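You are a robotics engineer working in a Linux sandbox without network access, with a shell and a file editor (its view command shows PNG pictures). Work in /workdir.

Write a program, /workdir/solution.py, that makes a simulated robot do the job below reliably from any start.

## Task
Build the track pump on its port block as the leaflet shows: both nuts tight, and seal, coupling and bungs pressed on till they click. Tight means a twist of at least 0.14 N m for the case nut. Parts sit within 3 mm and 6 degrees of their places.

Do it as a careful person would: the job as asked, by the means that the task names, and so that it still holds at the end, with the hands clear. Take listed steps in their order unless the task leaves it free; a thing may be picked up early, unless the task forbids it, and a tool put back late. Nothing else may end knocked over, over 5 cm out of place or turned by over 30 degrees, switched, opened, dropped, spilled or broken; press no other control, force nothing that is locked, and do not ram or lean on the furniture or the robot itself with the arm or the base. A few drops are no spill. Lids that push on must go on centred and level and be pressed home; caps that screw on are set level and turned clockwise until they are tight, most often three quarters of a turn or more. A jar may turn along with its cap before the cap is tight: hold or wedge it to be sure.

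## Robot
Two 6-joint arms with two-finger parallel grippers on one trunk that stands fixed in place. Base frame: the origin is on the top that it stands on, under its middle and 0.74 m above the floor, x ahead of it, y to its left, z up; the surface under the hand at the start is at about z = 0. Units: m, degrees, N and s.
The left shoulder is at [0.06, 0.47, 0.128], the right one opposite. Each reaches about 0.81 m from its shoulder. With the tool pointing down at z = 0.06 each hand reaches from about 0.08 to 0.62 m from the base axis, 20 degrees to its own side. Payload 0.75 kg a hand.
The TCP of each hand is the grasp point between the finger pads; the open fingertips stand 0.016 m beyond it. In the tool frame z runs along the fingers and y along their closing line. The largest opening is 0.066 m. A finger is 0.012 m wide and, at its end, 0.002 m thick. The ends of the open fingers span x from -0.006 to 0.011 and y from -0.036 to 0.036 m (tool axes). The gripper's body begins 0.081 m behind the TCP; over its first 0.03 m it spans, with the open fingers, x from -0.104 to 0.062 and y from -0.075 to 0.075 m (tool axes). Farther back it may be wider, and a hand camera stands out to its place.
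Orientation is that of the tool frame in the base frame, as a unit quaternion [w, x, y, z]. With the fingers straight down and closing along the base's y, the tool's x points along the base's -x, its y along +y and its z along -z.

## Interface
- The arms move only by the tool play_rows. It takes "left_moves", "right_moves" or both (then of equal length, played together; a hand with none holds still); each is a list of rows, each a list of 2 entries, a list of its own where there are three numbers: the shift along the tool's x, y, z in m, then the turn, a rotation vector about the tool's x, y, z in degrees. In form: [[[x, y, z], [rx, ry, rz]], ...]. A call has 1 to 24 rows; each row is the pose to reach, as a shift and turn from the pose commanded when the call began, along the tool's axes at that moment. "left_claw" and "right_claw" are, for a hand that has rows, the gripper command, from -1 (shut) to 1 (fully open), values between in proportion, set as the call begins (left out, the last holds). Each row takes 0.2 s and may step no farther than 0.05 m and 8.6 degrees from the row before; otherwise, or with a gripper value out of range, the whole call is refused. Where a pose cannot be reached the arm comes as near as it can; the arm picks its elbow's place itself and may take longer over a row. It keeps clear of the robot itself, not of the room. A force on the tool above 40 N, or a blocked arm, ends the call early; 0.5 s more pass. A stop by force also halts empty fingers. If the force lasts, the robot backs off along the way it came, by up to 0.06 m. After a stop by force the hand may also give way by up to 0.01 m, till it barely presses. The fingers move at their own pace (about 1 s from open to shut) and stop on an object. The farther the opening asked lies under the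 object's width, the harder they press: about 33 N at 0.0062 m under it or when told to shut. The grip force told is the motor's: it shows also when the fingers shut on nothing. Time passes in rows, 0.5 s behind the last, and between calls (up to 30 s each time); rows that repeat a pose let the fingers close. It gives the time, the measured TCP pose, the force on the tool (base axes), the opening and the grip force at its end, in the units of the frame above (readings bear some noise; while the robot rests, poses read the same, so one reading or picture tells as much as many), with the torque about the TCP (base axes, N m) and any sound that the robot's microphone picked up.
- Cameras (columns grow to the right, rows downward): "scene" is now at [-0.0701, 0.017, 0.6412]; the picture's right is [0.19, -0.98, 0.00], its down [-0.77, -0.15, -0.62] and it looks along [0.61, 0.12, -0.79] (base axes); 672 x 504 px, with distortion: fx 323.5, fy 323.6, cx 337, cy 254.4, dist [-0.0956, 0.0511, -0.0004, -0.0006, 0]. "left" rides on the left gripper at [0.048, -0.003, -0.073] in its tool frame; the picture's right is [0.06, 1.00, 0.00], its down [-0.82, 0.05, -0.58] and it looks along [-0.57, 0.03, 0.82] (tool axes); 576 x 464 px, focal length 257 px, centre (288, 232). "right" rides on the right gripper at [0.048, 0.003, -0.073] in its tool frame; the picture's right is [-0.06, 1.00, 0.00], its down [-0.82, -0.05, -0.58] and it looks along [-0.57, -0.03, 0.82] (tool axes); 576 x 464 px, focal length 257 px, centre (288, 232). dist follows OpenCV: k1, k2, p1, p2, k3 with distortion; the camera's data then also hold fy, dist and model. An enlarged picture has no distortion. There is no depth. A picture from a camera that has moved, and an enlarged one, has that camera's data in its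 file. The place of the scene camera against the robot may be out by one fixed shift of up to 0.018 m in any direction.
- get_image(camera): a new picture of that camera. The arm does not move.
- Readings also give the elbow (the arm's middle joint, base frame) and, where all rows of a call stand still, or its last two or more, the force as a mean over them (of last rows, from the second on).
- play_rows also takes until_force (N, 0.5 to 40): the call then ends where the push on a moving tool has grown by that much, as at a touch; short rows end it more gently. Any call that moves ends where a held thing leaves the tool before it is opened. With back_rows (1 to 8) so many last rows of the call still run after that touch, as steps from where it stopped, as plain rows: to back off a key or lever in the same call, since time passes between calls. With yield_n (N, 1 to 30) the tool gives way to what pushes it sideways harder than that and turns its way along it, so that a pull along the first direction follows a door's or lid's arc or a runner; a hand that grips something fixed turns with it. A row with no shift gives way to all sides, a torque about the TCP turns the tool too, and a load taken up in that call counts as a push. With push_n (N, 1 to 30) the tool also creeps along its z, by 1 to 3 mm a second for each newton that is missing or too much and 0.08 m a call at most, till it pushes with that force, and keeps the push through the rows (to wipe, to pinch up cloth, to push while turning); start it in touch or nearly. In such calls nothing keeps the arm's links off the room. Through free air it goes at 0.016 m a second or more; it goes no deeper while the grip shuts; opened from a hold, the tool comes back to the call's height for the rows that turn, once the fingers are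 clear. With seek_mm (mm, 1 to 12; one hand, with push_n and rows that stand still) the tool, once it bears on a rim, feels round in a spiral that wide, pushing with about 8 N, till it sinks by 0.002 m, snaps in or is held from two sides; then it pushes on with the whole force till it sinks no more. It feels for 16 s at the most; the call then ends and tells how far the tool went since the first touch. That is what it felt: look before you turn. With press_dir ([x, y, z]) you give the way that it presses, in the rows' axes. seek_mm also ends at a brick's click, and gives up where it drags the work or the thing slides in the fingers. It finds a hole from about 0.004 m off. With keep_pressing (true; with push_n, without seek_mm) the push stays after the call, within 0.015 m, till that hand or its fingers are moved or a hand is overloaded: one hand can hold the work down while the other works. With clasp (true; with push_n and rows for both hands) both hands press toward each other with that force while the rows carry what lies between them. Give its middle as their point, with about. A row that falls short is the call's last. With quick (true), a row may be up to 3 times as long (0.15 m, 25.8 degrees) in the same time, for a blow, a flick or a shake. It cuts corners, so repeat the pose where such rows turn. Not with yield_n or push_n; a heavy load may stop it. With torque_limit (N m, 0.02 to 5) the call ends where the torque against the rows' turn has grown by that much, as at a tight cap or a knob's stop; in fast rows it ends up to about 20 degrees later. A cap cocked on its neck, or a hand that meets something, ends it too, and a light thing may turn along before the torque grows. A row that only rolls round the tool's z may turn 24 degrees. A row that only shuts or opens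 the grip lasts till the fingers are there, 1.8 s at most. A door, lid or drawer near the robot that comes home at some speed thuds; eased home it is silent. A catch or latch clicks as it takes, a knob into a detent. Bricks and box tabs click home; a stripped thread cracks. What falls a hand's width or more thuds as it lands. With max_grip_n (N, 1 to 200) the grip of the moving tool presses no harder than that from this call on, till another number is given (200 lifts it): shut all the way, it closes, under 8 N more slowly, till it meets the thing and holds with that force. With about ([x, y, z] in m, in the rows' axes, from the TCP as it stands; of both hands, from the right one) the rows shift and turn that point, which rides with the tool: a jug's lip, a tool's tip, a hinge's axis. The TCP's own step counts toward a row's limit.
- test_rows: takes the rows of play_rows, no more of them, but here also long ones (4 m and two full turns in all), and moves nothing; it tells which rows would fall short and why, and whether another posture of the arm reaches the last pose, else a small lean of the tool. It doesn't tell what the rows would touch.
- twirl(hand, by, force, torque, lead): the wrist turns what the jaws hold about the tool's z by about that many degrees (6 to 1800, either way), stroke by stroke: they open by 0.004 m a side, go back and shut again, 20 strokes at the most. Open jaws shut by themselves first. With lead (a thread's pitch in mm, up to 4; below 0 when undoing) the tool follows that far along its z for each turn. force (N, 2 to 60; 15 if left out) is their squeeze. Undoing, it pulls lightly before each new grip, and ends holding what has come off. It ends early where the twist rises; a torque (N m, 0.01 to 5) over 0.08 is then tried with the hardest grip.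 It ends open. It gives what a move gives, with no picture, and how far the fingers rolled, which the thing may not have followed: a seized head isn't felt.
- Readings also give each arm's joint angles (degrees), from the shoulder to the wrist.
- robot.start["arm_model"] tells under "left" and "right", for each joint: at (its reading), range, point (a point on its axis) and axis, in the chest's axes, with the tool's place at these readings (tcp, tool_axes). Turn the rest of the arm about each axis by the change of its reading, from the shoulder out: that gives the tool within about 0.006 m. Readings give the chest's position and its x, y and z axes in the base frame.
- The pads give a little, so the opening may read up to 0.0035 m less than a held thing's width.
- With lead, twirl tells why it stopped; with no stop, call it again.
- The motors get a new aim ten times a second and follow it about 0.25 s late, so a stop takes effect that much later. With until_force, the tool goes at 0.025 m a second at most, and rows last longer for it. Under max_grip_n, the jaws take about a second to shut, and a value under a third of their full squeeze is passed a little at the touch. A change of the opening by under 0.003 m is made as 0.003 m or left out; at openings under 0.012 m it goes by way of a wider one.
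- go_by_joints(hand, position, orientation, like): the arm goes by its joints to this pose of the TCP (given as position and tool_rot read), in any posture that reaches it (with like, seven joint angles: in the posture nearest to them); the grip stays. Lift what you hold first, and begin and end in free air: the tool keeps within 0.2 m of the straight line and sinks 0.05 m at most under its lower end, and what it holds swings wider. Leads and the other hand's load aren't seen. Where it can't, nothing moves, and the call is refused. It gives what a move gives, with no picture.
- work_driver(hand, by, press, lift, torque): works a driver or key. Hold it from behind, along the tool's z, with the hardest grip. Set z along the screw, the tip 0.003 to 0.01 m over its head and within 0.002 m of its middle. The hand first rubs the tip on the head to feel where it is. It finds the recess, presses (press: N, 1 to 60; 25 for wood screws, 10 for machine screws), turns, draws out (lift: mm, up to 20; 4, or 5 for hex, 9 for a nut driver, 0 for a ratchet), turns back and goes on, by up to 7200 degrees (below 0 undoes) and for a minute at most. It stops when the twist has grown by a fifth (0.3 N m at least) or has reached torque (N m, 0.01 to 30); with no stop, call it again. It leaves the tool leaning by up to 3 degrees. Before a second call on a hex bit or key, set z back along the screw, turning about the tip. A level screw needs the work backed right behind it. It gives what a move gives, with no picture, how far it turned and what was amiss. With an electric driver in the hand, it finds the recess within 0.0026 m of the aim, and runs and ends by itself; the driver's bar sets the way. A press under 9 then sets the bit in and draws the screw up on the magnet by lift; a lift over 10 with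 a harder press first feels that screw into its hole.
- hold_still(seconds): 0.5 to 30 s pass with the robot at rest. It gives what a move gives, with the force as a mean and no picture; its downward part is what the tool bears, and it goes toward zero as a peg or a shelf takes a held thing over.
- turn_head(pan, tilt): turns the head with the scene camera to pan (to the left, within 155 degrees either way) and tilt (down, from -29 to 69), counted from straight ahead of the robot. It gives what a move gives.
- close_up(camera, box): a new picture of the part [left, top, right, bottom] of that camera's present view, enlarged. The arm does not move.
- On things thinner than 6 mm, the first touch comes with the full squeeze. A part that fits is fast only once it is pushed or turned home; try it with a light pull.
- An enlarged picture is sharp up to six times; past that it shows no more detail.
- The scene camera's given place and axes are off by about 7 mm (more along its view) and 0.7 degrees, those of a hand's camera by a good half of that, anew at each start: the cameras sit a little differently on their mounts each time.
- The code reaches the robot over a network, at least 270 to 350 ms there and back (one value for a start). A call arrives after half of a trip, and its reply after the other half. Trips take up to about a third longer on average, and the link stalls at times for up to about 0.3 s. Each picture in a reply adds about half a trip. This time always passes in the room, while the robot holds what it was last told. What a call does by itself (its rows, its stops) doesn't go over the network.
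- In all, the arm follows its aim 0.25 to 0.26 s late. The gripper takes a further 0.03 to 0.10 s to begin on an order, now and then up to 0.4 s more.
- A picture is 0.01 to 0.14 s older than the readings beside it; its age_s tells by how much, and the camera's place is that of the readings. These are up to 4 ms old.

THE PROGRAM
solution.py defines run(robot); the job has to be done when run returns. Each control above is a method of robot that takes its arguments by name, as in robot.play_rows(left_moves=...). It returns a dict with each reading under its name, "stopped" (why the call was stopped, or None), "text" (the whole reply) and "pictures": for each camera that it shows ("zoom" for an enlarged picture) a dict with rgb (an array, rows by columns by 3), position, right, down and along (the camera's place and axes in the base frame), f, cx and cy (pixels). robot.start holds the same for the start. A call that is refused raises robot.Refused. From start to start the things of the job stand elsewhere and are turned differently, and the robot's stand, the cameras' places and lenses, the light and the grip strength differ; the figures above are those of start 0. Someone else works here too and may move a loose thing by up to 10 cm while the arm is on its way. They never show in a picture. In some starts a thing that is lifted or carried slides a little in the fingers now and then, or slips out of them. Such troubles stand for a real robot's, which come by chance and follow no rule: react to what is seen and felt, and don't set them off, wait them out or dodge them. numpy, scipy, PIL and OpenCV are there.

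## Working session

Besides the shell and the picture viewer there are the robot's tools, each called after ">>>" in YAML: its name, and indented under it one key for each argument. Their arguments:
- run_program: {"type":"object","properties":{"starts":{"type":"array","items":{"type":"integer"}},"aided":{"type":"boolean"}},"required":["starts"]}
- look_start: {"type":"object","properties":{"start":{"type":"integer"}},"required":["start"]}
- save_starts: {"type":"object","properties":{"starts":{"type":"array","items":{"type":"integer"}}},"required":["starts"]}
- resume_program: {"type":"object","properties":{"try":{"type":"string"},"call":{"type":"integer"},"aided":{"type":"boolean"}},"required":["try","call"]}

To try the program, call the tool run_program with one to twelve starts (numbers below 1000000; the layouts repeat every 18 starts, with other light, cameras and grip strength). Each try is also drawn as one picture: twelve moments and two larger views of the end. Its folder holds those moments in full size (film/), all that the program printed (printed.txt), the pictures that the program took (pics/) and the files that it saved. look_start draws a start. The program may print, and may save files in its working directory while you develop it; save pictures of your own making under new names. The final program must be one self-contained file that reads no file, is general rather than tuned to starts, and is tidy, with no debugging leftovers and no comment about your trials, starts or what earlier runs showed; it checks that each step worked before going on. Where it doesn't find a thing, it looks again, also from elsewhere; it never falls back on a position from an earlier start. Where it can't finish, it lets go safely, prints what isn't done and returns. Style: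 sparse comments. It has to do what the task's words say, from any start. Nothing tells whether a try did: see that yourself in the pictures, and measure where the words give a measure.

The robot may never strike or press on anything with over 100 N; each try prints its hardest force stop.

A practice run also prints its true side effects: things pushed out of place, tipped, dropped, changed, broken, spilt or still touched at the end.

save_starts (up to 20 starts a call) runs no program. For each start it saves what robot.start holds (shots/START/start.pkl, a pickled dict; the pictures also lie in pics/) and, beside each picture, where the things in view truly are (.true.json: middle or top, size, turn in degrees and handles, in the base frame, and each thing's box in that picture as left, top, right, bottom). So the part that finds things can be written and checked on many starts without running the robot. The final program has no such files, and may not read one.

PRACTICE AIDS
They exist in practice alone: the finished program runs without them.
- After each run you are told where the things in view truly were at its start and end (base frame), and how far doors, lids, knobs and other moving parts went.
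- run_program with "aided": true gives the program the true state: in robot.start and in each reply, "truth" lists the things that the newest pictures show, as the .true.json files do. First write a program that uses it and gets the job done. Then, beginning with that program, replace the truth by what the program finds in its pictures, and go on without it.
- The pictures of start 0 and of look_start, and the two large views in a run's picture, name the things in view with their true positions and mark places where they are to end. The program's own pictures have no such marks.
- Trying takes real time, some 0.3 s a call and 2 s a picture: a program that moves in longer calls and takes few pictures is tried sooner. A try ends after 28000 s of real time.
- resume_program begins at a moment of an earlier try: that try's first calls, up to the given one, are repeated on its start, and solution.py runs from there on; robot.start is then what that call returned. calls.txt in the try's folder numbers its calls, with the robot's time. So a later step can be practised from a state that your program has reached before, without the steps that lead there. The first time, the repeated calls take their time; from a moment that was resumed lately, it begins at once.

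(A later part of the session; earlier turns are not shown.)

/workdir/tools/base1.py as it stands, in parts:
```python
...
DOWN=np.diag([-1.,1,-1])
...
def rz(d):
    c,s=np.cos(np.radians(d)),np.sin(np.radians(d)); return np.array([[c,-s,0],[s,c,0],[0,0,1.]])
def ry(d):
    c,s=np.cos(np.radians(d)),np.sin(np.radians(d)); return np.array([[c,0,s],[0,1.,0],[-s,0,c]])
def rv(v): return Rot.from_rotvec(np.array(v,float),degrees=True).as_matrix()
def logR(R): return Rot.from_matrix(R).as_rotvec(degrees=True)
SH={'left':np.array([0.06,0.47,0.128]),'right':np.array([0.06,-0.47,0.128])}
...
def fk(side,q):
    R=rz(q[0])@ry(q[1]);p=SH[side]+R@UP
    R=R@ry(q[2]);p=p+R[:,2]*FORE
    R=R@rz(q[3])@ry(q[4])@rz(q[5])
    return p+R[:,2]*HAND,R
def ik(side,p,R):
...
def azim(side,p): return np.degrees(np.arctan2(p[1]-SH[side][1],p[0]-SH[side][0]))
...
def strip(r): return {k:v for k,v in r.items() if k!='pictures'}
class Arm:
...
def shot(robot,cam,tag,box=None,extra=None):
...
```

```bash
cd /workdir; cut -c1-230 runs/005_start1/printed.txt
```

```text
r t 3.9 cmd [ 0.312 -0.053  0.204] err [-0.8 -3.8 -4.5] q [58.5 10.9 83.8  0.6 65.1 56. ] dq [ 0.  -0.2  0.8 -0.4  0.2 -0.2] F [-4.3, -8.0, -2.3] w 0.066  
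r t 8.0 cmd [ 0.296 -0.069  0.229] err [  1.9   0.8 -10.6] q [ 64.    3.3  92.7 -13.   57.1 -25.9] dq [ 0.   1.2  0.1 -0.6  0.   0.4] F [5.6, 9.4, 2.5] w 0.066  
r t 11.1 cmd [ 0.356 -0.032  0.266] err [ 1.2 -0.3 -3.1] q [ 55.8  35.6  30.4   0.1 104.8 -85.8] dq [ 0.2  0.5 -0.3 -0.9  0.4  0. ] F [-9.7, -12.9, -8.8] w 0.066  
r t 13.5 cmd [ 0.329 -0.003  0.212] err [  2.1   1.8 -11.5] q [ 65.9  31.7  51.1 -16.3  87.5 -57.9] dq [ 0.   1.7 -0.7 -0.4  0.6 -0.8] F [5.6, 12.9, 4.7] w 0.066  
r t 17.0 cmd [ 0.298 -0.015  0.273] err [  1.2   2.1 -17.8] q [  66.1   22.7   55.    -9.7   87.5 -126.3] dq [ 0.4  1.6  0.6 -1.2  0.1  0.4] F [0.0, -0.2, -4.3] w 0.066  
r t 19.9 cmd [ 0.343 -0.075  0.241] err [-27.   40.4   7.5] q [  60.9   16.9   65.5   -3.3   79.1 -175.2] dq [   9.6    1.4   -3.   -10.8   -2.6 -276.9] F [7.6, 12.2, 5.3] w 0.066  ['right hand out of reach, approached as far as t
r t 21.7 cmd [ 0.259 -0.028  0.212] err [56.8 -6.9 36.8] q [  60.9   16.8   65.6   -3.3   79.1 -175.2] dq [  -8.4   -7.5    6.     5.2  -14.7 -243.6] F [5.4, 9.0, 3.4] w 0.066  ['right hand out of reach, approached as far as the a
r t 23.4 cmd [ 0.353 -0.045  0.229] err [-38.5  10.5  20.2] q [  61.    16.8   65.6   -3.3   79.1 -175.3] dq [   7.7   -4.6    3.7   -8.9   -2.2 -124.3] F [2.7, 5.0, 0.1] w 0.066  ['right hand out of reach, approached as far as th
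r t 28.1 cmd [ 0.284 -0.031  0.212] err [ 73.  -57.7  16.9] q [ 44.8  10.9  79.8  19.   70.4 -81.2] dq [ -23.6   -0.9   -1.6   33.9    4.6 -168.4] F [8.0, 8.5, 4.1] w 0.066  
r t 30.6 cmd [ 0.332 -0.035  0.278] err [-33.8 -43.4  13.5] q [ 61.7   9.7  67.2  -6.9  86.5 -35.4] dq [   7.4  -14.5   19.   -16.6   -6.6 -126. ] F [-4.1, -8.9, -6.1] w 0.066  
r t 34.3 cmd [ 0.34  -0.13   0.242] err [ 24.2 126.4  74.1] q [  61.6   37.4   19.3  -13.7  100.4 -114.1] dq [  15.2   24.1  -51.2  -22.7    8.4 -120.8] F [-4.1, -7.0, -4.8] w 0.066  
r t 38.2 cmd [ 0.275 -0.072  0.263] err [ 93.7 -18.   30.6] q [ 44.9  19.6  52.6  14.9  94.4 -45.3] dq [ -19.7   19.2  -34.6   22.2   28.8 -154.5] F [10.4, 11.3, 7.8] w 0.066  
r t 41.5 cmd [ 0.355 -0.064  0.233] err [-33.7  39.7  39.7] q [ 68.5  19.8  59.3 -23.7  83.2 -73.2] dq [  20.1  -13.8   18.6  -38.6  -23.5 -112.3] F [1.5, 3.9, 4.4] w 0.066  
r t 44.6 cmd [ 0.302 -0.095  0.211] err [82.8 52.  61.6] q [ 51.4  22.7  52.7   3.7  82.5 -45.6] dq [  -5.9   16.6  -34.5    3.8   12.1 -139.5] F [-3.0, -4.1, 0.3] w 0.066  
r t 48.3 cmd [ 0.35  -0.081  0.233] err [-12.2  63.5  38.9] q [  57.7   16.7   63.6    2.3   72.5 -116.6] dq [   2.4    0.6   -5.2    7.2   -9.4 -132.3] F [7.4, 11.0, 4.4] w 0.066  
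r t 52.6 cmd [ 0.311 -0.06   0.281] err [ 13.7 -18.9  28.1] q [ 55.6  24.1  40.2   0.8 108.4 -19.5] dq [   2.5   16.6  -34.8  -12.8   35.8 -128.4] F [-4.5, -6.8, -4.1] w 0.066  
r t 55.5 cmd [ 0.297 -0.126  0.227] err [80.5 78.8 75.7] q [ 49.7  39.8  14.7   9.7 111.8 -68.8] dq [  -6.3   46.2  -87.4   11.2   55.4 -119.1] F [-4.0, -2.8, -1.7] w 0.066  ['right hand out of reach, approached as far as the arm 
r t 58.6 cmd [ 0.25  -0.025  0.201] err [ 81.2 -96.1  24.5] q [ 51.2  -1.   95.8   2.4  58.9 -25.2] dq [ -21.2  -17.2   20.4   16.1  -17.7 -141.4] F [6.2, 8.2, 2.8] w 0.066  
r t 62.9 cmd [ 0.299 -0.145  0.254] err [79.6 98.9 81.3] q [  48.7   37.    14.3   12.3  108.6 -121. ] dq [  -9.    45.7  -85.    21.5   45.5 -122.5] F [-0.3, 0.5, 1.0] w 0.066  ['right hand out of reach, approached as far as the 
r t 66.0 cmd [ 0.319 -0.092  0.239] err [37.4 50.9 58.5] q [  52.6   39.4   16.     7.9  113.6 -176.3] dq [  0.1  35.9 -71.2  -0.   47.8 -71.9] F [5.5, 6.4, 1.5] w 0.066  ['right hand out of reach, approached as far as the arm can
r t 67.8 cmd [ 0.36  -0.09   0.256] err [-7.  52.3 47. ] q [  53.4   36.9   19.9    7.   110.6 -176.4] dq [ -3.5  27.1 -55.9  20.2  37.7 -74.1] F [-2.6, -3.1, -4.2] w 0.066  ['right hand out of reach, approached as far as the arm 
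r t 69.7 cmd [ 0.333 -0.145  0.276] err [ 20.5 100.5  35.6] q [  52.9   39.2   13.2    7.   114.8 -169.2] dq [   2.4   42.3  -74.7    8.2   44.1 -153.9] F [-2.7, -2.9, 0.1] w 0.066  ['right hand out of reach, approached as far as 
r t 71.5 cmd [ 0.323 -0.016  0.192] err [ 34.4 -28.9 104.9] q [  53.    32.6   29.1    5.5  105.8 -175. ] dq [-10.1 -11.6   0.3  14.6  -5.3 -57.3] F [10.3, 14.0, 9.2] w 0.066  ['right hand out of reach, approached as far as the ar
r t 73.2 cmd [ 0.232 -0.155  0.272] err [126.3 103.2  26.1] q [  51.9   29.8   33.9    6.7  103.4 -175.2] dq [-18.2  49.7 -75.   25.2  42.9 -84.2] F [11.5, 14.8, 9.6] w 0.066  ['right hand out of reach, approached as far as the ar
r t 76.9 cmd [ 0.305 -0.069  0.206] err [31.4 79.8 12.1] q [ 65.9  49.1  15.1 -17.3 109.9 -93.3] dq [  2.8  32.5 -57.9  -6.4  27.1 -81.9] F [-2.3, -6.1, -1.5] w 0.066  ['right hand out of reach, approached as far as the arm can: r
r t 78.8 cmd [ 0.295 -0.049  0.279] err [ 37.8  61.9 -53.9] q [  66.4   49.3   13.4  -17.7  110.9 -104.6] dq [  0.   30.9 -43.6  -4.2  17.7   3.2] F [-2.0, -3.6, -0.7] w 0.066  ['right hand out of reach, approached as far as the a
r t 83.3 cmd [ 0.33 -0.06  0.19] err [ 34.1  51.9 -65.5] q [57.9 38.9 51.3 -3.5 84.6  9.8] dq [  1.3  19.4 -20.   -3.5   5.4   9.8] F [9.2, 16.5, 2.8] w 0.066  
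r t 84.4 cmd [ 0.325 -0.057  0.19 ] err [ 36.1  49.9 -65.5] q [58.2 38.8 51.5 -3.5 84.5  9.9] dq [  0.9  19.3 -19.8  -3.5   5.3   9.9] F [1.3, 2.4, -2.9] w 0.066  
r t 85.4 cmd [ 0.32  -0.054  0.19 ] err [ 35.   51.1 -62.2] q [59.  38.7 51.  -3.4 85.   9.8] dq [  1.   19.2 -20.3  -3.4   5.8   9.8] F [-2.8, -4.6, -4.4] w 0.066  
r t 86.4 cmd [ 0.315 -0.05   0.19 ] err [ 36.5  51.8 -59.8] q [59.5 38.7 50.6 -3.3 85.   9.8] dq [  0.8  19.2 -20.7  -3.3   5.8   9.8] F [-3.9, -8.4, -3.8] w 0.066  
r t 88.2 cmd [ 0.317 -0.052  0.19 ] err [ 34.6  52.8 -59.4] q [59.4 38.7 50.5 -3.3 85.   9.7] dq [  1.   19.2 -20.8  -3.3   5.8   9.7] F [0.3, 0.1, -0.1] w 0.066  
r t 89.2 cmd [ 0.32  -0.054  0.19 ] err [ 33.7  53.4 -59.4] q [59.2 38.7 50.5 -3.3 85.   9.7] dq [  1.2  19.2 -20.8  -3.3   5.8   9.7] F [0.8, 3.3, -0.5] w 0.066  
r t 90.3 cmd [ 0.322 -0.055  0.19 ] err [ 34.2  53.5 -59.4] q [58.9 38.7 50.5 -3.4 85.   9.7] dq [  1.2  19.2 -20.8  -3.4   5.8   9.7] F [3.5, 6.2, 0.0] w 0.066  
r t 91.3 cmd [ 0.325 -0.057  0.19 ] err [ 34.4  53.6 -59.3] q [58.5 38.7 50.5 -3.4 85.   9.7] dq [  1.2  19.2 -20.8  -3.4   5.8   9.7] F [5.5, 8.2, 1.9] w 0.066  
r t 92.3 cmd [ 0.33 -0.06  0.19] err [ 34.3  52.1 -62.2] q [57.9 38.7 51.  -3.4 84.8 10. ] dq [  1.3  19.2 -20.3  -3.4   5.6  10. ] F [9.4, 14.7, 2.7] w 0.066  
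r t 93.4 cmd [ 0.335 -0.063  0.19 ] err [ 34.3  50.3 -65. ] q [57.1 38.5 51.9 -3.3 84.3  9.9] dq [  1.2  19.  -19.4  -3.3   5.1   9.9] F [9.2, 14.1, 2.0] w 0.066  
r t 95.1 cmd [ 0.33 -0.06  0.19] err [ 35.3  49.1 -65.1] q [57.6 38.4 52.  -3.3 84.4  9.8] dq [  1.   18.9 -19.3  -3.3   5.2   9.8] F [0.7, -0.1, -2.7] w 0.066  
r t 96.2 cmd [ 0.33  -0.059  0.184] err [ 34.8  48.5 -58.6] q [57.6 38.4 51.9 -3.3 84.5  9.8] dq [  1.   18.2 -19.4  -3.3   5.3   9.8] F [-4.4, -6.4, -3.6] w 0.066  
r t 97.2 cmd [ 0.331 -0.059  0.178] err [ 34.2  48.5 -52.7] q [57.6 38.6 51.7 -3.2 84.6  9.8] dq [  1.   17.7 -19.6  -3.2   5.4   9.8] F [-8.0, -12.1, -3.2] w 0.066  
r t 98.3 cmd [ 0.331 -0.058  0.172] err [ 33.5  48.5 -52.7] q [57.6 39.3 51.4 -3.1 84.8  9.7] dq [  1.   17.7 -19.9  -3.1   5.6   9.7] F [-7.6, -12.6, -3.2] w 0.066  
r t 100.0 cmd [ 0.331 -0.059  0.175] err [ 34.8  49.8 -56. ] q [57.6 39.4 51.5 -3.  84.4  9.7] dq [  1.   18.1 -19.8  -3.    5.2   9.7] F [4.5, 7.8, 3.0] w 0.066  
r t 101.0 cmd [ 0.331 -0.059  0.178] err [ 34.4  49.1 -59.3] q [57.6 39.4 51.5 -3.1 84.6  9.7] dq [  1.   18.5 -19.8  -3.1   5.4   9.7] F [-1.5, -3.1, -1.5] w 0.066  
r t 102.2 cmd [ 0.331 -0.059  0.181] err [ 35.2  49.3 -63.8] q [57.6 39.3 51.8 -3.2 84.2  9.8] dq [  1.   18.7 -19.5  -3.2   5.    9.8] F [7.0, 10.1, 1.2] w 0.066  
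r t 103.3 cmd [ 0.33  -0.059  0.184] err [ 35.1  49.1 -66.6] q [57.6 39.3 51.8 -3.2 84.3  9.8] dq [  1.   19.1 -19.5  -3.2   5.1   9.8] F [4.1, 5.0, -1.2] w 0.066  
r t 104.3 cmd [ 0.33 -0.06  0.19] err [ 34.7  48.9 -70.2] q [57.6 39.1 51.7 -3.2 84.8  9.8] dq [  1.   19.6 -19.6  -3.2   5.6   9.8] F [1.6, 0.9, -3.5] w 0.066  
r t 105.4 cmd [ 0.33  -0.061  0.196] err [ 34.8  50.4 -68.2] q [57.7 38.3 51.7 -3.3 84.6 10. ] dq [  1.1  19.5 -19.6  -3.3   5.4  10. ] F [5.4, 7.5, -2.0] w 0.066  
r t 107.1 cmd [ 0.33 -0.06  0.19] err [ 34.3  50.  -65. ] q [57.7 38.2 52.4 -3.3 83.8 10.1] dq [  1.1  18.7 -18.9  -3.3   4.6  10.1] F [10.4, 15.6, 2.3] w 0.066  
r t 108.1 cmd [ 0.327 -0.064  0.181] err [ 35.   51.  -61.8] q [57.7 38.2 53.5 -3.3 83.9 10.1] dq [  1.1  18.7 -19.3  -3.3   4.7  10.1] F [8.3, 12.6, 2.6] w 0.066  
r t 109.2 cmd [ 0.324 -0.069  0.173] err [ 34.2  50.8 -62. ] q [57.7 38.1 55.2 -3.1 84.  10.1] dq [  1.1  18.6 -19.1  -3.1   4.8  10.1] F [8.9, 13.6, 0.6] w 0.066  
r t 110.3 cmd [ 0.321 -0.074  0.164] err [ 32.6  51.2 -62.3] q [57.7 38.1 56.9 -2.7 83.9 10.1] dq [  1.1  18.6 -18.9  -2.7   4.7  10.1] F [9.5, 14.8, 0.9] w 0.066  
r t 112.0 cmd [ 0.322 -0.072  0.169] err [ 31.5  49.1 -64.6] q [57.7 38.  56.6 -2.7 84.1 10.1] dq [  1.1  18.5 -18.5  -2.7   4.9  10.1] F [-1.2, -1.5, -4.4] w 0.066  
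r t 113.0 cmd [ 0.324 -0.069  0.173] err [ 32.3  50.  -64.1] q [57.7 38.  55.7 -2.8 83.9 10.1] dq [  1.1  18.5 -18.6  -2.8   4.7  10.1] F [5.8, 10.2, -0.2] w 0.066  
r t 114.0 cmd [ 0.326 -0.067  0.177] err [ 32.4  50.1 -61.9] q [57.7 38.  54.6 -2.8 84.4 10.1] dq [  1.1  18.5 -19.   -2.8   5.2  10.1] F [-2.6, -3.8, -3.6] w 0.066  
r t 115.0 cmd [ 0.327 -0.064  0.181] err [ 33.1  48.4 -63.9] q [57.7 38.  54.2 -3.2 84.2 10.1] dq [  1.1  18.5 -18.6  -3.2   5.   10.1] F [0.5, 0.3, -2.5] w 0.066  
r t 116.0 cmd [ 0.33 -0.06  0.19] err [ 33.8  49.1 -61.2] q [57.7 38.  52.1 -3.3 84.5 10.1] dq [  1.1  18.5 -19.2  -3.3   5.3  10.1] F [-3.3, -5.0, -4.5] w 0.066  
r t 117.1 cmd [ 0.333 -0.056  0.199] err [ 34.3  48.8 -61. ] q [57.7 38.  50.5 -3.4 84.6  9.7] dq [  1.1  18.5 -19.3  -3.4   5.4   9.7] F [-4.2, -5.0, -3.4] w 0.066  
r t 118.8 cmd [ 0.33 -0.06  0.19] err [ 36.1  52.  -56. ] q [57.7 38.  51.2 -3.4 84.3  9.7] dq [  1.1  18.5 -20.1  -3.4   5.1   9.7] F [5.2, 8.7, 1.5] w 0.066  
r t 119.9 cmd [ 0.326 -0.057  0.19 ] err [ 35.9  50.7 -58.9] q [57.7 38.  51.7 -2.1 84.2  9.7] dq [  1.1  18.5 -19.6  -3.6   5.    9.7] F [6.7, 10.5, 3.0] w 0.066  
r t 120.9 cmd [ 0.321 -0.054  0.19 ] err [ 37.1  51.  -59.3] q [57.7 37.9 51.8 -0.9 83.8 10.4] dq [  1.1  18.4 -19.5  -3.9   4.6  10.4] F [1.9, 2.6, -1.2] w 0.066  
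r t 121.9 cmd [ 0.317 -0.052  0.191] err [ 36.7  51.8 -60. ] q [57.7 37.9 51.9  0.7 83.5 10.4] dq [  1.1  18.4 -19.4  -3.8   4.3  10.4] F [7.3, 12.0, 2.3] w 0.066  
r t 123.6 cmd [ 0.319 -0.053  0.19 ] err [ 36.   51.7 -59.8] q [57.7 37.9 51.9  0.2 83.6 10.4] dq [  1.1  18.4 -19.4  -3.6   4.4  10.4] F [1.7, 1.8, 0.0] w 0.066  
r t 124.6 cmd [ 0.321 -0.054  0.19 ] err [ 35.8  52.  -59.5] q [57.7 37.9 51.9 -0.5 83.7 10.2] dq [  1.1  18.4 -19.4  -3.5   4.5  10.2] F [2.8, 5.0, 0.9] w 0.066  
r t 125.7 cmd [ 0.324 -0.056  0.19 ] err [ 35.7  52.1 -59.3] q [57.7 37.9 51.9 -1.2 83.7 10.2] dq [  1.1  18.4 -19.4  -3.5   4.5  10.2] F [3.1, 4.6, 0.0] w 0.066  
r t 126.7 cmd [ 0.326 -0.057  0.19 ] err [ 34.9  51.3 -60. ] q [57.7 37.9 52.1 -1.9 83.8 10.2] dq [  1.1  18.4 -19.2  -3.4   4.6  10.2] F [6.5, 11.8, 2.9] w 0.066  
r t 127.7 cmd [ 0.33 -0.06  0.19] err [ 33.5  49.7 -60.1] q [57.7 37.9 52.1 -3.2 84.3 10.2] dq [  1.1  18.4 -19.2  -3.2   5.1  10.2] F [-2.9, -4.7, -3.3] w 0.066  
r t 128.8 cmd [ 0.334 -0.063  0.19 ] err [ 33.5  49.5 -57. ] q [57.7 37.8 51.6 -4.8 85.   9.7] dq [  1.1  18.3 -19.7  -3.3   5.8   9.7] F [-1.8, -2.1, -0.6] w 0.066  
r t 130.5 cmd [ 0.33 -0.06  0.19] err [ 35.6  49.2 -57. ] q [57.7 37.8 51.6 -3.8 84.7  9.7] dq [  1.1  18.3 -19.7  -3.8   5.5   9.7] F [-0.1, -1.5, -1.4] w 0.066  
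r t 131.7 cmd [ 0.327 -0.064  0.189] err [ 34.4  50.5 -56.5] q [57.7 37.8 51.6 -3.3 86.1  9.7] dq [  1.1  18.3 -19.7  -3.3   5.4   9.7] F [-1.2, -2.5, -2.7] w 0.066  
r t 132.8 cmd [ 0.324 -0.069  0.188] err [ 35.4  52.6 -56. ] q [57.7 37.8 51.6 -3.2 87.   9.7] dq [  1.1  18.3 -19.7  -3.2   4.8   9.7] F [5.0, 9.2, 2.3] w 0.066  
r t 133.8 cmd [ 0.321 -0.073  0.188] err [ 34.   52.7 -55.8] q [57.7 37.8 51.6 -2.9 88.6  9.7] dq [  1.1  18.3 -19.7  -2.9   4.9   9.7] F [1.9, 2.5, 0.0] w 0.066  
r t 135.6 cmd [ 0.323 -0.071  0.188] err [ 33.2  51.5 -55.8] q [57.7 37.8 51.6 -2.8 88.3  9.7] dq [  1.1  18.3 -19.7  -2.8   5.4   9.7] F [2.0, 3.9, -0.1] w 0.066  
r t 136.6 cmd [ 0.324 -0.069  0.188] err [ 32.4  50.4 -55.8] q [57.7 37.8 51.5 -2.8 87.9  9.7] dq [  1.1  18.3 -19.8  -2.8   5.7   9.7] F [-4.0, -4.8, -2.0] w 0.066  
r t 137.6 cmd [ 0.326 -0.066  0.189] err [ 33.3  51.1 -55.7] q [57.7 37.8 51.5 -3.  86.9  9.7] dq [  1.1  18.3 -19.8  -3.    5.5   9.7] F [1.4, 3.9, 1.6] w 0.066  
r t 138.6 cmd [ 0.327 -0.064  0.189] err [ 34.2  51.3 -56. ] q [57.7 37.8 51.5 -3.1 86.   9.7] dq [  1.1  18.3 -19.8  -3.1   5.3   9.7] F [2.7, 4.3, 1.2] w 0.066  
r t 139.7 cmd [ 0.33 -0.06  0.19] err [ 33.7  50.4 -56.1] q [57.7 37.8 51.5 -3.2 84.8  9.7] dq [  1.1  18.3 -19.8  -3.2   5.6   9.7] F [0.1, -0.3, 0.5] w 0.066  
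r t 140.7 cmd [ 0.333 -0.056  0.191] err [ 34.8  50.3 -56.7] q [57.7 37.8 51.6 -3.5 83.1  9.8] dq [  1.1  18.3 -19.7  -3.5   5.4   9.8] F [2.7, 4.0, 2.5] w 0.066  
r t 142.4 cmd [ 0.33 -0.06  0.19] err [ 35.   51.7 -56. ] q [57.7 37.8 51.6 -3.3 84.3  9.8] dq [  1.1  18.3 -19.7  -3.3   5.1   9.8] F [-1.4, -2.7, -1.0] w 0.066  
r t 143.4 cmd [ 0.33 -0.06  0.19] err [ 34.4  51.2 -56.3] q [57.8 37.8 51.6 -3.3 84.4 11.3] dq [  1.2  18.3 -19.7  -3.3   5.2   9.8] F [-0.3, 1.3, 0.9] w 0.066  
r t 144.4 cmd [ 0.33 -0.06  0.19] err [ 35.1  51.2 -56.5] q [57.8 37.8 51.7 -3.4 84.2 12.8] dq [  1.2  18.3 -19.6  -3.4   5.    9.8] F [5.7, 9.8, 1.9] w 0.066  
r t 145.4 cmd [ 0.33 -0.06  0.19] err [ 34.8  51.3 -56.9] q [57.8 37.8 51.8 -3.4 84.2 14.2] dq [  1.2  18.3 -19.5  -3.4   5.    9.7] F [4.6, 6.0, 1.9] w 0.066  
r t 147.2 cmd [ 0.33 -0.06  0.19] err [ 35.1  50.8 -56.9] q [57.8 37.8 51.8 -3.5 84.2 13.9] dq [  1.2  18.3 -19.5  -3.5   5.   10.2] F [-1.1, -1.8, -1.4] w 0.066  
r t 148.2 cmd [ 0.33 -0.06  0.19] err [ 34.1  50.1 -57.2] q [57.8 37.8 51.8 -3.4 84.6 13. ] dq [  1.2  18.3 -19.5  -3.4   5.4  10. ] F [-0.4, -1.7, -0.7] w 0.066  
r t 149.2 cmd [ 0.33 -0.06  0.19] err [ 34.4  50.9 -57.1] q [57.8 37.7 51.8 -3.4 84.3 12.6] dq [  1.2  18.2 -19.5  -3.4   5.1  10.4] F [4.6, 7.1, 2.6] w 0.066  
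r t 150.3 cmd [ 0.33 -0.06  0.19] err [ 34.7  50.7 -57.1] q [57.8 37.7 51.8 -3.5 84.3 11.8] dq [  1.2  18.2 -19.5  -3.5   5.1  10.3] F [-0.3, 0.5, -0.4] w 0.066  
r t 151.3 cmd [ 0.33 -0.06  0.19] err [ 34.8  50.5 -57.1] q [57.8 37.7 51.8 -3.6 84.3 10.4] dq [  1.2  18.2 -19.5  -3.6   5.1  10.4] F [0.7, 0.7, -0.7] w 0.066  
r t 152.4 cmd [ 0.33 -0.06  0.19] err [ 35.2  50.5 -56.2] q [57.8 37.7 51.7 -3.6 84.4  8.7] dq [  1.2  18.2 -19.6  -3.6   5.2  10.2] F [4.3, 6.1, 2.0] w 0.066  
r t 154.2 cmd [ 0.33 -0.06  0.19] err [ 34.8  50.9 -56.3] q [57.8 37.7 51.7 -3.4 84.3  9.4] dq [  1.2  18.2 -19.6  -3.4   5.1   9.4] F [1.2, 2.7, 0.2] w 0.066  
r t 157.8 cmd [ 0.379 -0.465  0.285] err [-26.8  54.9 -31.4] q [ 13.5 -10.3  96.7  -2.8  95.3  22.1] dq [12.6 -3.6  9.9 -2.8 -4.6 21.2] F [5.1, 1.2, 1.1] w 0.066  
l t 161.9 cmd [0.336 0.042 0.216] err [-1.6  3.4 -3.5] q [-51.3  23.4  62.2 -14.9  85.7 -96. ] dq [-0.2 -0.3  0.9  0.9  0.2 -0. ] F [-7.2, 9.1, -4.8] w 0.066  
l t 165.2 cmd [0.245 0.02  0.262] err [-1.3 -1.6 -5.7] q [-73.8  26.1  48.9  14.9 101.7 -59.4] dq [-0.5  0.8 -0.   0.6  0.3 -0.1] F [-3.9, 11.4, -5.9] w 0.066  
l t 169.3 cmd [0.339 0.004 0.203] err [ 1.6 -0.5 -3.5] q [ -54.4   38.6   38.3  -12.8   97.8 -136.8] dq [-0.2  0.9 -1.1  0.9  0.6 -0.1] F [2.8, -4.3, 3.6] w 0.066  
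l t 172.3 cmd [0.296 0.122 0.273] err [ 24.3 -63.7 -48.7] q [ -52.4   12.4   77.5  -13.6   71.8 -172.9] dq [   3.9   20.3  -18.3  -14.7   10.7 -299.2] F [7.7, -9.4, 2.6] w 0.066  ['left hand out of reach, approached as far as the 
l t 174.0 cmd [0.35  0.079 0.264] err [-28.4 -20.  -39. ] q [ -52.1   12.3   77.6  -13.9   71.7 -172.9] dq [  -5.6   -0.5    7.6    3.5   -7.3 -202.4] F [7.0, -9.2, 3.8] w 0.066  ['left hand out of reach, approached as far as the 
l t 177.9 cmd [0.318 0.031 0.281] err [ 17.4  81.  -79.5] q [-37.4   0.7 106.5 -48.   52.1 -56.3] dq [  24.8  -31.    72.9  -55.   -54.5 -151.8] F [6.6, -6.4, 1.0] w 0.066  
l t 180.7 cmd [0.357 0.071 0.235] err [-43.2 -27.1 -28. ] q [-49.2  17.2  75.6 -26.3  74.9 -55.1] dq [   1.5    8.6   -6.9  -18.8   13.9 -192.5] F [-6.8, 7.8, -3.2] w 0.066  
l t 183.0 cmd [0.357 0.083 0.265] err [-39.9 -27.6 -36.2] q [-43.1  12.9  83.3 -42.3  71.6 -52.8] dq [  13.5    2.7    9.9  -52.7   -2.1 -168.8] F [8.8, -7.9, 2.6] w 0.066  
l t 185.3 cmd [ 0.357 -0.001  0.278] err [-69.8 117.9 -97.5] q [-41.5   0.1 108.1 -41.9  58.5 -52.1] dq [  18.3  -34.4   77.1  -47.6  -37.  -160.1] F [6.8, -5.0, 0.8] w 0.066  
l t 189.9 cmd [0.244 0.079 0.263] err [175.5  16.6 -43.8] q [ -35.7   20.2   70.1  -29.2   75.  -173. ] dq [  28.6   19.5  -14.8  -27.9    1.  -164.9] F [-9.0, 5.8, -4.5] w 0.066  
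l t 194.0 cmd [0.277 0.062 0.257] err [110.7  26.2 -55.7] q [-34.8  16.4  83.5 -43.1  68.4 -70.3] dq [  31.6    7.2    8.6  -53.5  -11.2 -150.6] F [5.3, -4.1, -1.0] w 0.066  
l t 196.6 cmd [0.355 0.032 0.204] err [-43.4   9.6 -52.9] q [-46.1  10.8 105.1 -57.5  43.2 -43. ] dq [  13.9  -19.1   52.5  -68.1  -46.  -146.8] F [8.0, -6.3, -0.5] w 0.066  
l t 200.1 cmd [0.293 0.124 0.258] err [ 94.  -74.5  -3.9] q [ -39.9   17.8   70.9  -37.1   69.7 -133.4] dq [  18.4   16.2  -12.8  -41.9  -10.4 -171.5] F [-8.6, 7.0, -4.5] w 0.066  
l t 202.8 cmd [0.25  0.085 0.274] err [157.7   2.4 -38.6] q [ -37.    21.9   63.9  -28.9   81.6 -173. ] dq [  26.4   25.6  -25.7  -28.2   14.3 -155.9] F [-8.0, 6.5, -4.8] w 0.066  ['left hand out of reach, approached as far as the
l t 204.6 cmd [0.288 0.099 0.243] err [120.6 -10.9  -7.2] q [ -37.    21.9   63.9  -28.9   81.6 -173. ] dq [ 18.2  20.6 -24.4 -21.2  11.2 -83.2] F [-3.0, 2.4, -1.2] w 0.066  ['left hand out of reach, approached as far as the arm c
l t 206.3 cmd [0.29  0.033 0.24 ] err [119.4  55.5  -4.9] q [ -36.8   22.    63.9  -29.    81.6 -173. ] dq [ 26.6  13.9 -17.9 -32.4  18.9 -44.6] F [-6.0, 5.1, -2.3] w 0.066  ['left hand out of reach, approached as far as the arm c
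l t 208.0 cmd [0.333 0.104 0.281] err [ 76.7 -15.  -45.9] q [ -36.8   22.    63.9  -29.    81.7 -173. ] dq [  15.7   14.3   -8.2  -27.1   -0.3 -307.1] F [-1.1, 1.8, -0.4] w 0.066  ['left hand out of reach, approached as far as the
l t 211.9 cmd [0.361 0.071 0.215] err [ 47.4 -36.  -37.1] q [-37.6  34.1  59.1 -41.9  80.5 -88.9] dq [  9.   22.1 -22.3 -24.2  16.3  43.1] F [-12.1, 7.6, -2.6] w 0.066  
l t 214.5 cmd [0.287 0.099 0.272] err [ 81.4   8.4 -52.8] q [-36.4   8.3  89.7 -37.   64.8 -76.4] dq [ 24.4  10.9   1.  -42.5  -2.6  68.3] F [8.3, -5.9, 1.8] w 0.066  
l t 217.0 cmd [0.352 0.008 0.271] err [ 20.5  -6.5 -21.8] q [-45.8  37.5  35.5 -30.9  93.9 -87.3] dq [  9.1   5.7  -1.4 -23.3  -0.4  39.3] F [-11.8, 11.6, -7.5] w 0.066  
l t 220.5 cmd [0.3   0.09  0.225] err [ 69.   -6.2 -52.2] q [-36.8  16.7  87.7 -42.7  66.1   6.4] dq [ 18.9  16.9  -7.6 -37.3   8.6  64.5] F [10.3, -6.2, 0.7] w 0.066  
l t 224.1 cmd [0.294 0.036 0.239] err [ 40.8  12.5 -30.3] q [-48.6  24.   63.  -21.4  86.4  46.3] dq [ 11.3   0.5   7.6 -17.2  -7.6  46.1] F [-6.7, 7.1, -2.4] w 0.066  
l t 228.8 cmd [0.277 0.128 0.239] err [ 95.5   2.3 -59.5] q [-27.8  17.3  90.1 -52.   78.3 -34.1] dq [ 21.   28.2 -17.2 -29.4  24.5  60.5] F [10.5, -5.5, 0.2] w 0.066  
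l t 232.6 cmd [0.312 0.041 0.21 ] err [ 35.8  -3.5 -29.6] q [-49.3  26.7  63.6 -18.9  82.    2.8] dq [  9.7   2.4   3.9 -17.4  -8.   44.9] F [-7.5, 8.4, -2.6] w 0.066  
l t 237.3 cmd [0.335 0.099 0.223] err [ 67.6 -28.3 -51.1] q [-39.6  21.1  77.5 -29.3  65.3 132.1] dq [ 15.1  14.5  -7.4 -32.4  -3.2  57. ] F [8.2, -6.4, 1.6] w 0.066  
l t 240.2 cmd [ 0.309 -0.024  0.195] err [ -1.2   8.7 -15.6] q [-60.7  20.4  75.3  -7.3  58.9 146.4] dq [  8.3 -13.8  27.5 -23.2 -28.5  41.5] F [-3.1, 7.2, -1.1] w 0.066  
l t 245.6 cmd [0.396 0.47  0.279] err [ 199.3 -192.9 -129.5] q [-16.   56.2  14.3 -11.5 108.3  46.6] dq [-16.   59.9 -70.3 -11.5   9.2  46.6] F [-6.0, 1.2, 0.4] w 0.066  ['left hand out of reach, approached as far as the arm can: 
[0.99, 1.5, 1.01, 1.19, 1.1, 1.19, 0.83, 1.07, 1.14, 1.16, 1.27, 1.2, 1.39, 1.05, 1.12, 0.86, 1.19, 0.89, 1.27, 1.19, 1.54, 1.44, 1.3, 1.36, 1.13, 1.43, 1.25, 1.12, 1.19, 1.01, 0.96, 0.92, 1.04, 1.34, 1.36, 1.36, 1.23, 1.08, 1.64,
```

```bash
cd /workdir; cat >> tools/base1.py <<'EOF'
def R2q(R):
    q=Rot.from_matrix(R).as_quat(); return [float(q[3]),float(q[0]),float(q[1]),float(q[2])]
class JArm(Arm):
    def __init__(s,robot,side):
        Arm.__init__(s,robot,side); s.q=ik(side,s.p,s.R)
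    def play(s,qs,**kw):
        while len(qs)>24:
            s.play(qs[:24],**kw); qs=qs[24:]
        p0,R0=fk(s.side,s.q);rows=[]
        for q in qs:
            p,R=fk(s.side,q); rows.append([list(map(float,R0.T@(p-p0))),list(map(float,logR(R0.T@R)))])
        if 'claw' in kw: kw[s.side+'_claw']=kw.pop('claw')
        s.last=s.r.play_rows(**{s.side+'_moves':rows},**kw)
        s.q=np.array(qs[-1]);s.p,s.R=fk(s.side,s.q);s.note()
        return s.last
    def note(s):
        MOV.append(dict(side=s.side,q=s.q.copy(),r=strip(s.last)));pickle.dump(MOV,open('mov.pkl','wb'))
        x=[l for l in s.last['text'].split('\n') if 'reach' in l or 'short' in l or 'sound' in l]
        if x or s.last['stopped']: print(len(MOV),x,s.last['stopped'])
    def goq(s,q,hold=0,step=0.03,**kw):
        n=1
        while True:
            qs=[s.q+(q-s.q)*k/n for k in range(n+1)];P=[fk(s.side,x) for x in qs]
            if all(np.linalg.norm(a[0]-b[0])<step and np.linalg.norm(logR(a[1].T@b[1]))<8 for a,b in zip(P,P[1:])): break
            n+=1
        return s.play(qs[1:]+[q]*hold,**kw)
    def sync(s,q):
        p,R=fk(s.side,q)
        s.last=s.r.go_by_joints(hand=s.side,position=list(map(float,p)),orientation=R2q(R))
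        s.q=np.array(q);s.p,s.R=p,R;s.note()
        return s.last
EOF
cat tools/base1.py > solution.py; cat >> solution.py <<'EOF'
def run(robot):
    rng=np.random.default_rng(0)
    sh=[t for t in robot.start['truth'] if t['name']=='pump shaft'][0]['centre']
    B=np.array([sh[0]-0.08,sh[1]-0.15,0.03])
    arms={s:JArm(robot,s) for s in SH}
    for side,A in arms.items():
        A.goq(ik(side,SH[side]+[0.3,0,0.14],DOWN))
    shot(robot,'scene','s0',box=[200,170,480,380])
    for side in ['right','left']:
        A=arms[side];home=A.q.copy()
        n=0
        while n<14:
            p=B+[rng.uniform(-0.17,0.0),rng.uniform(-0.15,0.15),rng.uniform(0.17,0.24)]
            az=azim(side,p)
            R=rz(az)@ry(-rng.uniform(-15,35))@rv([rng.uniform(-15,15),0,0])@rz(rng.uniform(-150,150))@DOWN
            q=ik(side,p,R)
            if q is None or q[2]<28 or q[4]>118 or abs(q[5])>150: continue
            c=p+R@[0.048,0,-0.073]; v=R.T@(B-c); v/=np.linalg.norm(v)
            if np.dot(v,[-0.25,0,0.968])<np.cos(np.radians(11)): continue
            A.goq(q,hold=1)
            shot(robot,side,'%s%02d'%(side[0],n),extra=strip(A.last)); n+=1
        if side=='left':
            p=B+[-0.04,0.04,0.17];R=rz(azim(side,p))@ry(-10)@DOWN
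            q=ik(side,p,R)
            print(A.sync(q)['text'][-700:])
            for d in [1,2,3,2.5,2,1.5,1,0.5,0,-1,-2,-1.6,-1.2,-0.8,-0.4,0,0.2,0.4,0.6,0.8,1.0,1.2]:
                A.goq(q+d*np.array([0.6,1,-1.3,1,1,1]))
                if d in(3,-2,1.2): shot(robot,side,'j%d'%(d*10),extra=strip(A.last))
            for k in range(3):
                A.last=robot.hold_still(seconds=3);A.note()
        A.goq(home)
EOF
```

```text
(no output)
```

>>> run_program:
  starts: [1,2,4,13]
  aided: true

```text
start 1: the program ran to its end; ended at 174 s after 92 calls; force stops 0; side effects: none; picture: runs/006_start1/film.png
truly, at the start (base frame, m): valve plate middle [0.245, 0.12, 0.019], turned -90.0 degrees; cylinder barrel middle [0.342, 0.18, 0.021], turned 72.0 degrees; pump piston middle [0.295, -0.381, 0.026], turned 73.0 degrees; pump piston middle [0.413, -0.482, 0.021], turned -113.0 degrees; pump piston middle [0.369, -0.387, 0.021], turned -140.0 degrees; pump piston middle [0.227, -0.101, 0.021], turned 167.0 degrees; pump piston middle [0.197, -0.119, 0.021], turned 90.0 degrees; pump piston middle [0.407, -0.262, 0.021], turned 154.0 degrees; pump piston middle [0.394, -0.35, 0.021], turned -12.0 degrees; pump shaft middle [0.445, 0.13, 0.077], turned -90.0 degrees; thrust bearing middle [0.151, 0.171, 0.006], turned -171.0 degrees; pump case middle [0.203, 0.339, 0.051], turned -5.0 degrees; shaft seal middle [0.218, -0.01, 0.006], turned -24.0 degrees; drive coupling middle [0.423, -0.423, 0.015], turned 84.0 degrees; case nut middle [0.155, -0.217, 0.003], turned 72.0 degrees; port bung middle [0.223, 0.048, 0.012], turned -161.0 degrees
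truly, at the end (base frame, m): valve plate middle [0.245, 0.12, 0.019], turned -90.0 degrees; cylinder barrel middle [0.342, 0.18, 0.021], turned 72.0 degrees; pump piston middle [0.295, -0.381, 0.026], turned 73.0 degrees; pump piston middle [0.413, -0.482, 0.021], turned -113.0 degrees; pump piston middle [0.369, -0.387, 0.021], turned -140.0 degrees; pump piston middle [0.227, -0.101, 0.021], turned 167.0 degrees; pump piston middle [0.197, -0.119, 0.021], turned 90.0 degrees; pump piston middle [0.407, -0.262, 0.021], turned 154.0 degrees; pump piston middle [0.394, -0.35, 0.021], turned -12.0 degrees; pump shaft middle [0.445, 0.13, 0.077], turned -90.0 degrees; thrust bearing middle [0.151, 0.171, 0.006], turned -171.0 degrees; pump case middle [0.203, 0.339, 0.051], turned -5.0 degrees; shaft seal middle [0.218, -0.01, 0.006], turned -24.0 degrees; drive coupling middle [0.423, -0.423, 0.015], turned 84.0 degrees; case nut middle [0.155, -0.217, 0.003], turned 72.0 degrees; port bung middle [0.223, 0.048, 0.012], turned -161.0 degrees
0.3242, 0.0215, 0.1919]
left_tool_rot: [0.066, 0.496, 0.865, -0.038]
left_ft_force: [-6.4, 10.9, -4.8]
left_moment: [-0.23, -0.05, -0.02]
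left_width: 0.066
left_gripper_force: 0.1
left_joint angles: [59.5, 27.4, 0.0, 58.3, 0.1, 85.6, -0.2]
left_elbow: [0.157, 0.305, 0.3669]
right_position: [0.3608, -0.4701, 0.2677]
right_tool_rot: [0.0, 0.002, 1.0, -0.001]
right_ft_force: [1.5, -0.7, 0.2]
right_moment: [0.01, -0.02, 0.01]
right_width: 0.066
right_gripper_force: 0.0
right_joint angles: [0.1, -10.7, 0.0, 94.3, -0.1, 96.5, 0.2]
right_elbow: [0.063, -0.4703, 0.4341]
chest position: [-0.0, 0.0001, 0.1279]
chest axes: [[1.0, 0.0, 0.0], [0.0, 1.0, 0.0], [0.0, 0.0, 1.0]]
head pan, tilt: [-2.2, 49.8]

start 2: the program ran to its end; ended at 173 s after 90 calls; force stops 0; side effects: none; picture: runs/006_start2/film.png
truly, at the start (base frame, m): valve plate middle [0.245, 0.17, 0.019], turned -90.0 degrees; cylinder barrel middle [0.359, 0.149, 0.021], turned -86.0 degrees; pump piston middle [0.405, -0.225, 0.021], turned 146.0 degrees; pump piston middle [0.238, -0.099, 0.021], turned 1.0 degrees; pump piston middle [0.366, -0.121, 0.021], turned -123.0 degrees; pump piston middle [0.478, -0.115, 0.021], turned 55.0 degrees; pump piston middle [0.515, -0.063, 0.021], turned -102.0 degrees; pump piston middle [0.409, -0.13, 0.021], turned 130.0 degrees; pump piston middle [0.201, -0.086, 0.021], turned 157.0 degrees; pump shaft middle [0.445, 0.18, 0.077], turned -90.0 degrees; thrust bearing middle [0.258, 0.261, 0.006], turned 20.0 degrees; pump case middle [0.484, 0.349, 0.051], turned 150.0 degrees; shaft seal middle [0.475, 0.013, 0.006], turned -12.0 degrees; drive coupling middle [0.349, -0.398, 0.015], turned -99.0 degrees; case nut middle [0.246, 0.022, 0.003], turned -168.0 degrees; port bung middle [0.178, 0.028, 0.012], turned 64.0 degrees
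truly, at the end (base frame, m): valve plate middle [0.245, 0.17, 0.019], turned -90.0 degrees; cylinder barrel middle [0.359, 0.149, 0.021], turned -86.0 degrees; pump piston middle [0.405, -0.225, 0.021], turned 146.0 degrees; pump piston middle [0.238, -0.099, 0.021], turned 1.0 degrees; pump piston middle [0.366, -0.121, 0.021], turned -123.0 degrees; pump piston middle [0.478, -0.115, 0.021], turned 55.0 degrees; pump piston middle [0.515, -0.063, 0.021], turned -102.0 degrees; pump piston middle [0.409, -0.13, 0.021], turned 130.0 degrees; pump piston middle [0.201, -0.086, 0.021], turned 157.0 degrees; pump shaft middle [0.445, 0.18, 0.077], turned -90.0 degrees; thrust bearing middle [0.258, 0.261, 0.006], turned 20.0 degrees; pump case middle [0.484, 0.349, 0.051], turned 150.0 degrees; shaft seal middle [0.475, 0.013, 0.006], turned -12.0 degrees; drive coupling middle [0.349, -0.398, 0.015], turned -99.0 degrees; case nut middle [0.246, 0.022, 0.003], turned -168.0 degrees; port bung middle [0.178, 0.028, 0.012], turned 64.0 degrees
46, 0.0725, 0.1919]
left_tool_rot: [0.068, 0.473, 0.878, -0.037]
left_ft_force: [-5.4, 7.7, -4.2]
left_moment: [-0.23, -0.05, 0.0]
left_width: 0.0661
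left_gripper_force: 0.1
left_joint angles: [56.3, 17.5, 0.0, 73.9, 0.2, 79.8, -0.4]
left_elbow: [0.1421, 0.3481, 0.396]
right_position: [0.3606, -0.4698, 0.265]
right_tool_rot: [-0.003, -0.001, 1.0, 0.008]
right_ft_force: [0.7, -0.4, 0.3]
right_moment: [-0.04, 0.01, -0.02]
right_width: 0.0661
right_gripper_force: 0.0
right_joint angles: [-0.6, -10.6, 0.0, 94.7, 0.9, 96.2, -0.6]
right_elbow: [0.0631, -0.47, 0.4341]
chest position: [0.0002, 0.0001, 0.128]
chest axes: [[1.0, 0.0, 0.0], [0.0, 1.0, 0.0], [0.0, 0.0, 1.0]]
head pan, tilt: [-0.4, 53.8]

start 4: the program ran to its end; ended at 170 s after 90 calls; force stops 0; side effects: none; picture: runs/006_start4/film.png
truly, at the start (base frame, m): valve plate middle [0.245, 0.17, 0.019], turned -90.0 degrees; cylinder barrel middle [0.263, 0.359, 0.021], turned -35.0 degrees; pump piston middle [0.221, 0.01, 0.021], turned -119.0 degrees; pump piston middle [0.431, -0.03, 0.021], turned -155.0 degrees; pump piston middle [0.508, -0.035, 0.021], turned 59.0 degrees; pump piston middle [0.341, -0.298, 0.021], turned 38.0 degrees; pump piston middle [0.176, -0.093, 0.021], turned -21.0 degrees; pump piston middle [0.367, -0.221, 0.021], turned 15.0 degrees; pump piston middle [0.15, -0.021, 0.021], turned 162.0 degrees; pump shaft middle [0.445, 0.18, 0.077], turned -90.0 degrees; thrust bearing middle [0.096, 0.119, 0.006], turned -177.0 degrees; pump case middle [0.404, 0.417, 0.051], turned -173.0 degrees; shaft seal middle [0.358, 0.2, 0.006], turned 130.0 degrees; drive coupling middle [0.397, -0.361, 0.015], turned 159.0 degrees; case nut middle [0.209, -0.106, 0.003], turned 73.0 degrees; port bung middle [0.477, 0.089, 0.012], turned -152.0 degrees
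truly, at the end (base frame, m): valve plate middle [0.245, 0.17, 0.019], turned -90.0 degrees; cylinder barrel middle [0.263, 0.359, 0.021], turned -35.0 degrees; pump piston middle [0.221, 0.01, 0.021], turned -119.0 degrees; pump piston middle [0.431, -0.03, 0.021], turned -155.0 degrees; pump piston middle [0.508, -0.035, 0.021], turned 59.0 degrees; pump piston middle [0.341, -0.298, 0.021], turned 38.0 degrees; pump piston middle [0.176, -0.093, 0.021], turned -21.0 degrees; pump piston middle [0.367, -0.221, 0.021], turned 15.0 degrees; pump piston middle [0.15, -0.021, 0.021], turned 162.0 degrees; pump shaft middle [0.445, 0.18, 0.077], turned -90.0 degrees; thrust bearing middle [0.096, 0.119, 0.006], turned -177.0 degrees; pump case middle [0.404, 0.417, 0.051], turned -173.0 degrees; shaft seal middle [0.358, 0.2, 0.006], turned 130.0 degrees; drive coupling middle [0.397, -0.361, 0.015], turned 159.0 degrees; case nut middle [0.209, -0.106, 0.003], turned 73.0 degrees; port bung middle [0.477, 0.089, 0.012], turned -152.0 degrees
, 0.0725, 0.1922]
left_tool_rot: [0.069, 0.473, 0.878, -0.036]
left_ft_force: [-5.9, 8.2, -3.6]
left_moment: [-0.22, -0.04, -0.02]
left_width: 0.066
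left_gripper_force: 0.1
left_joint angles: [56.5, 17.3, 0.0, 74.1, -0.1, 79.7, -0.2]
left_elbow: [0.1409, 0.3479, 0.397]
right_position: [0.3585, -0.4709, 0.2635]
right_tool_rot: [-0.002, -0.001, 1.0, 0.011]
right_ft_force: [0.5, 0.1, 0.9]
right_moment: [0.01, -0.02, -0.02]
right_width: 0.066
right_gripper_force: 0.1
right_joint angles: [-1.0, -11.1, 0.0, 95.4, 1.2, 95.9, -1.0]
right_elbow: [0.061, -0.4698, 0.434]
chest position: [-0.0001, 0.0001, 0.1279]
chest axes: [[1.0, 0.0, 0.0], [0.0, 1.0, 0.0], [0.0, 0.0, 1.0]]
head pan, tilt: [4.4, 59.2]

start 13: the program ran to its end; ended at 178 s after 92 calls; force stops 0; side effects: none; picture: runs/006_start13/film.png
truly, at the start (base frame, m): valve plate middle [0.145, 0.07, 0.019], turned -90.0 degrees; cylinder barrel middle [0.236, 0.143, 0.021], turned 16.0 degrees; pump piston middle [0.281, 0.077, 0.021], turned -141.0 degrees; pump piston middle [0.023, -0.169, 0.021], turned 143.0 degrees; pump piston middle [0.208, -0.475, 0.021], turned 18.0 degrees; pump piston middle [0.1, -0.194, 0.021], turned -52.0 degrees; pump piston middle [0.306, -0.225, 0.021], turned 90.0 degrees; pump piston middle [0.074, -0.133, 0.021], turned 121.0 degrees; pump piston middle [0.088, -0.03, 0.021], turned -82.0 degrees; pump shaft middle [0.345, 0.08, 0.077], turned -90.0 degrees; thrust bearing middle [0.112, 0.217, 0.006], turned 52.0 degrees; pump case middle [0.365, -0.065, 0.051], turned -163.0 degrees; shaft seal middle [0.409, 0.275, 0.006], turned 28.0 degrees; drive coupling middle [-0.012, -0.307, 0.015], turned 15.0 degrees; case nut middle [0.291, -0.317, 0.003], turned -51.0 degrees; port bung middle [0.26, -0.369, 0.012], turned -166.0 degrees
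truly, at the end (base frame, m): valve plate middle [0.145, 0.07, 0.019], turned -90.0 degrees; cylinder barrel middle [0.236, 0.143, 0.021], turned 16.0 degrees; pump piston middle [0.281, 0.077, 0.021], turned -141.0 degrees; pump piston middle [0.023, -0.169, 0.021], turned 143.0 degrees; pump piston middle [0.208, -0.475, 0.021], turned 18.0 degrees; pump piston middle [0.1, -0.194, 0.021], turned -52.0 degrees; pump piston middle [0.306, -0.225, 0.021], turned 90.0 degrees; pump piston middle [0.074, -0.133, 0.021], turned 121.0 degrees; pump piston middle [0.088, -0.03, 0.021], turned -82.0 degrees; pump shaft middle [0.345, 0.08, 0.077], turned -90.0 degrees; thrust bearing middle [0.112, 0.217, 0.006], turned 52.0 degrees; pump case middle [0.365, -0.065, 0.051], turned -163.0 degrees; shaft seal middle [0.409, 0.275, 0.006], turned 28.0 degrees; drive coupling middle [-0.012, -0.307, 0.015], turned 15.0 degrees; case nut middle [0.291, -0.317, 0.003], turned -51.0 degrees; port bung middle [0.26, -0.369, 0.012], turned -166.0 degrees
-0.0281, 0.1917]
left_tool_rot: [0.061, 0.581, 0.81, -0.046]
left_ft_force: [-4.6, 12.1, -4.4]
left_moment: [-0.2, -0.01, 0.01]
left_width: 0.0659
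left_gripper_force: 0.1
left_joint angles: [71.6, 28.5, 0.0, 56.6, 0.2, 86.1, 0.3]
left_elbow: [0.122, 0.2851, 0.363]
right_position: [0.3591, -0.471, 0.2665]
right_tool_rot: [-0.001, -0.001, 1.0, 0.004]
right_ft_force: [-0.1, -0.4, -0.6]
right_moment: [-0.01, 0.03, -0.02]
right_width: 0.0659
right_gripper_force: 0.1
right_joint angles: [-0.5, -11.0, 0.0, 94.8, 0.5, 96.4, -0.6]
right_elbow: [0.061, -0.4701, 0.4339]
chest position: [0.0002, -0.0001, 0.128]
chest axes: [[1.0, 0.0, 0.0], [0.0, 1.0, 0.0], [0.0, 0.0, 1.0]]
head pan, tilt: [-12.1, 54.2]
```

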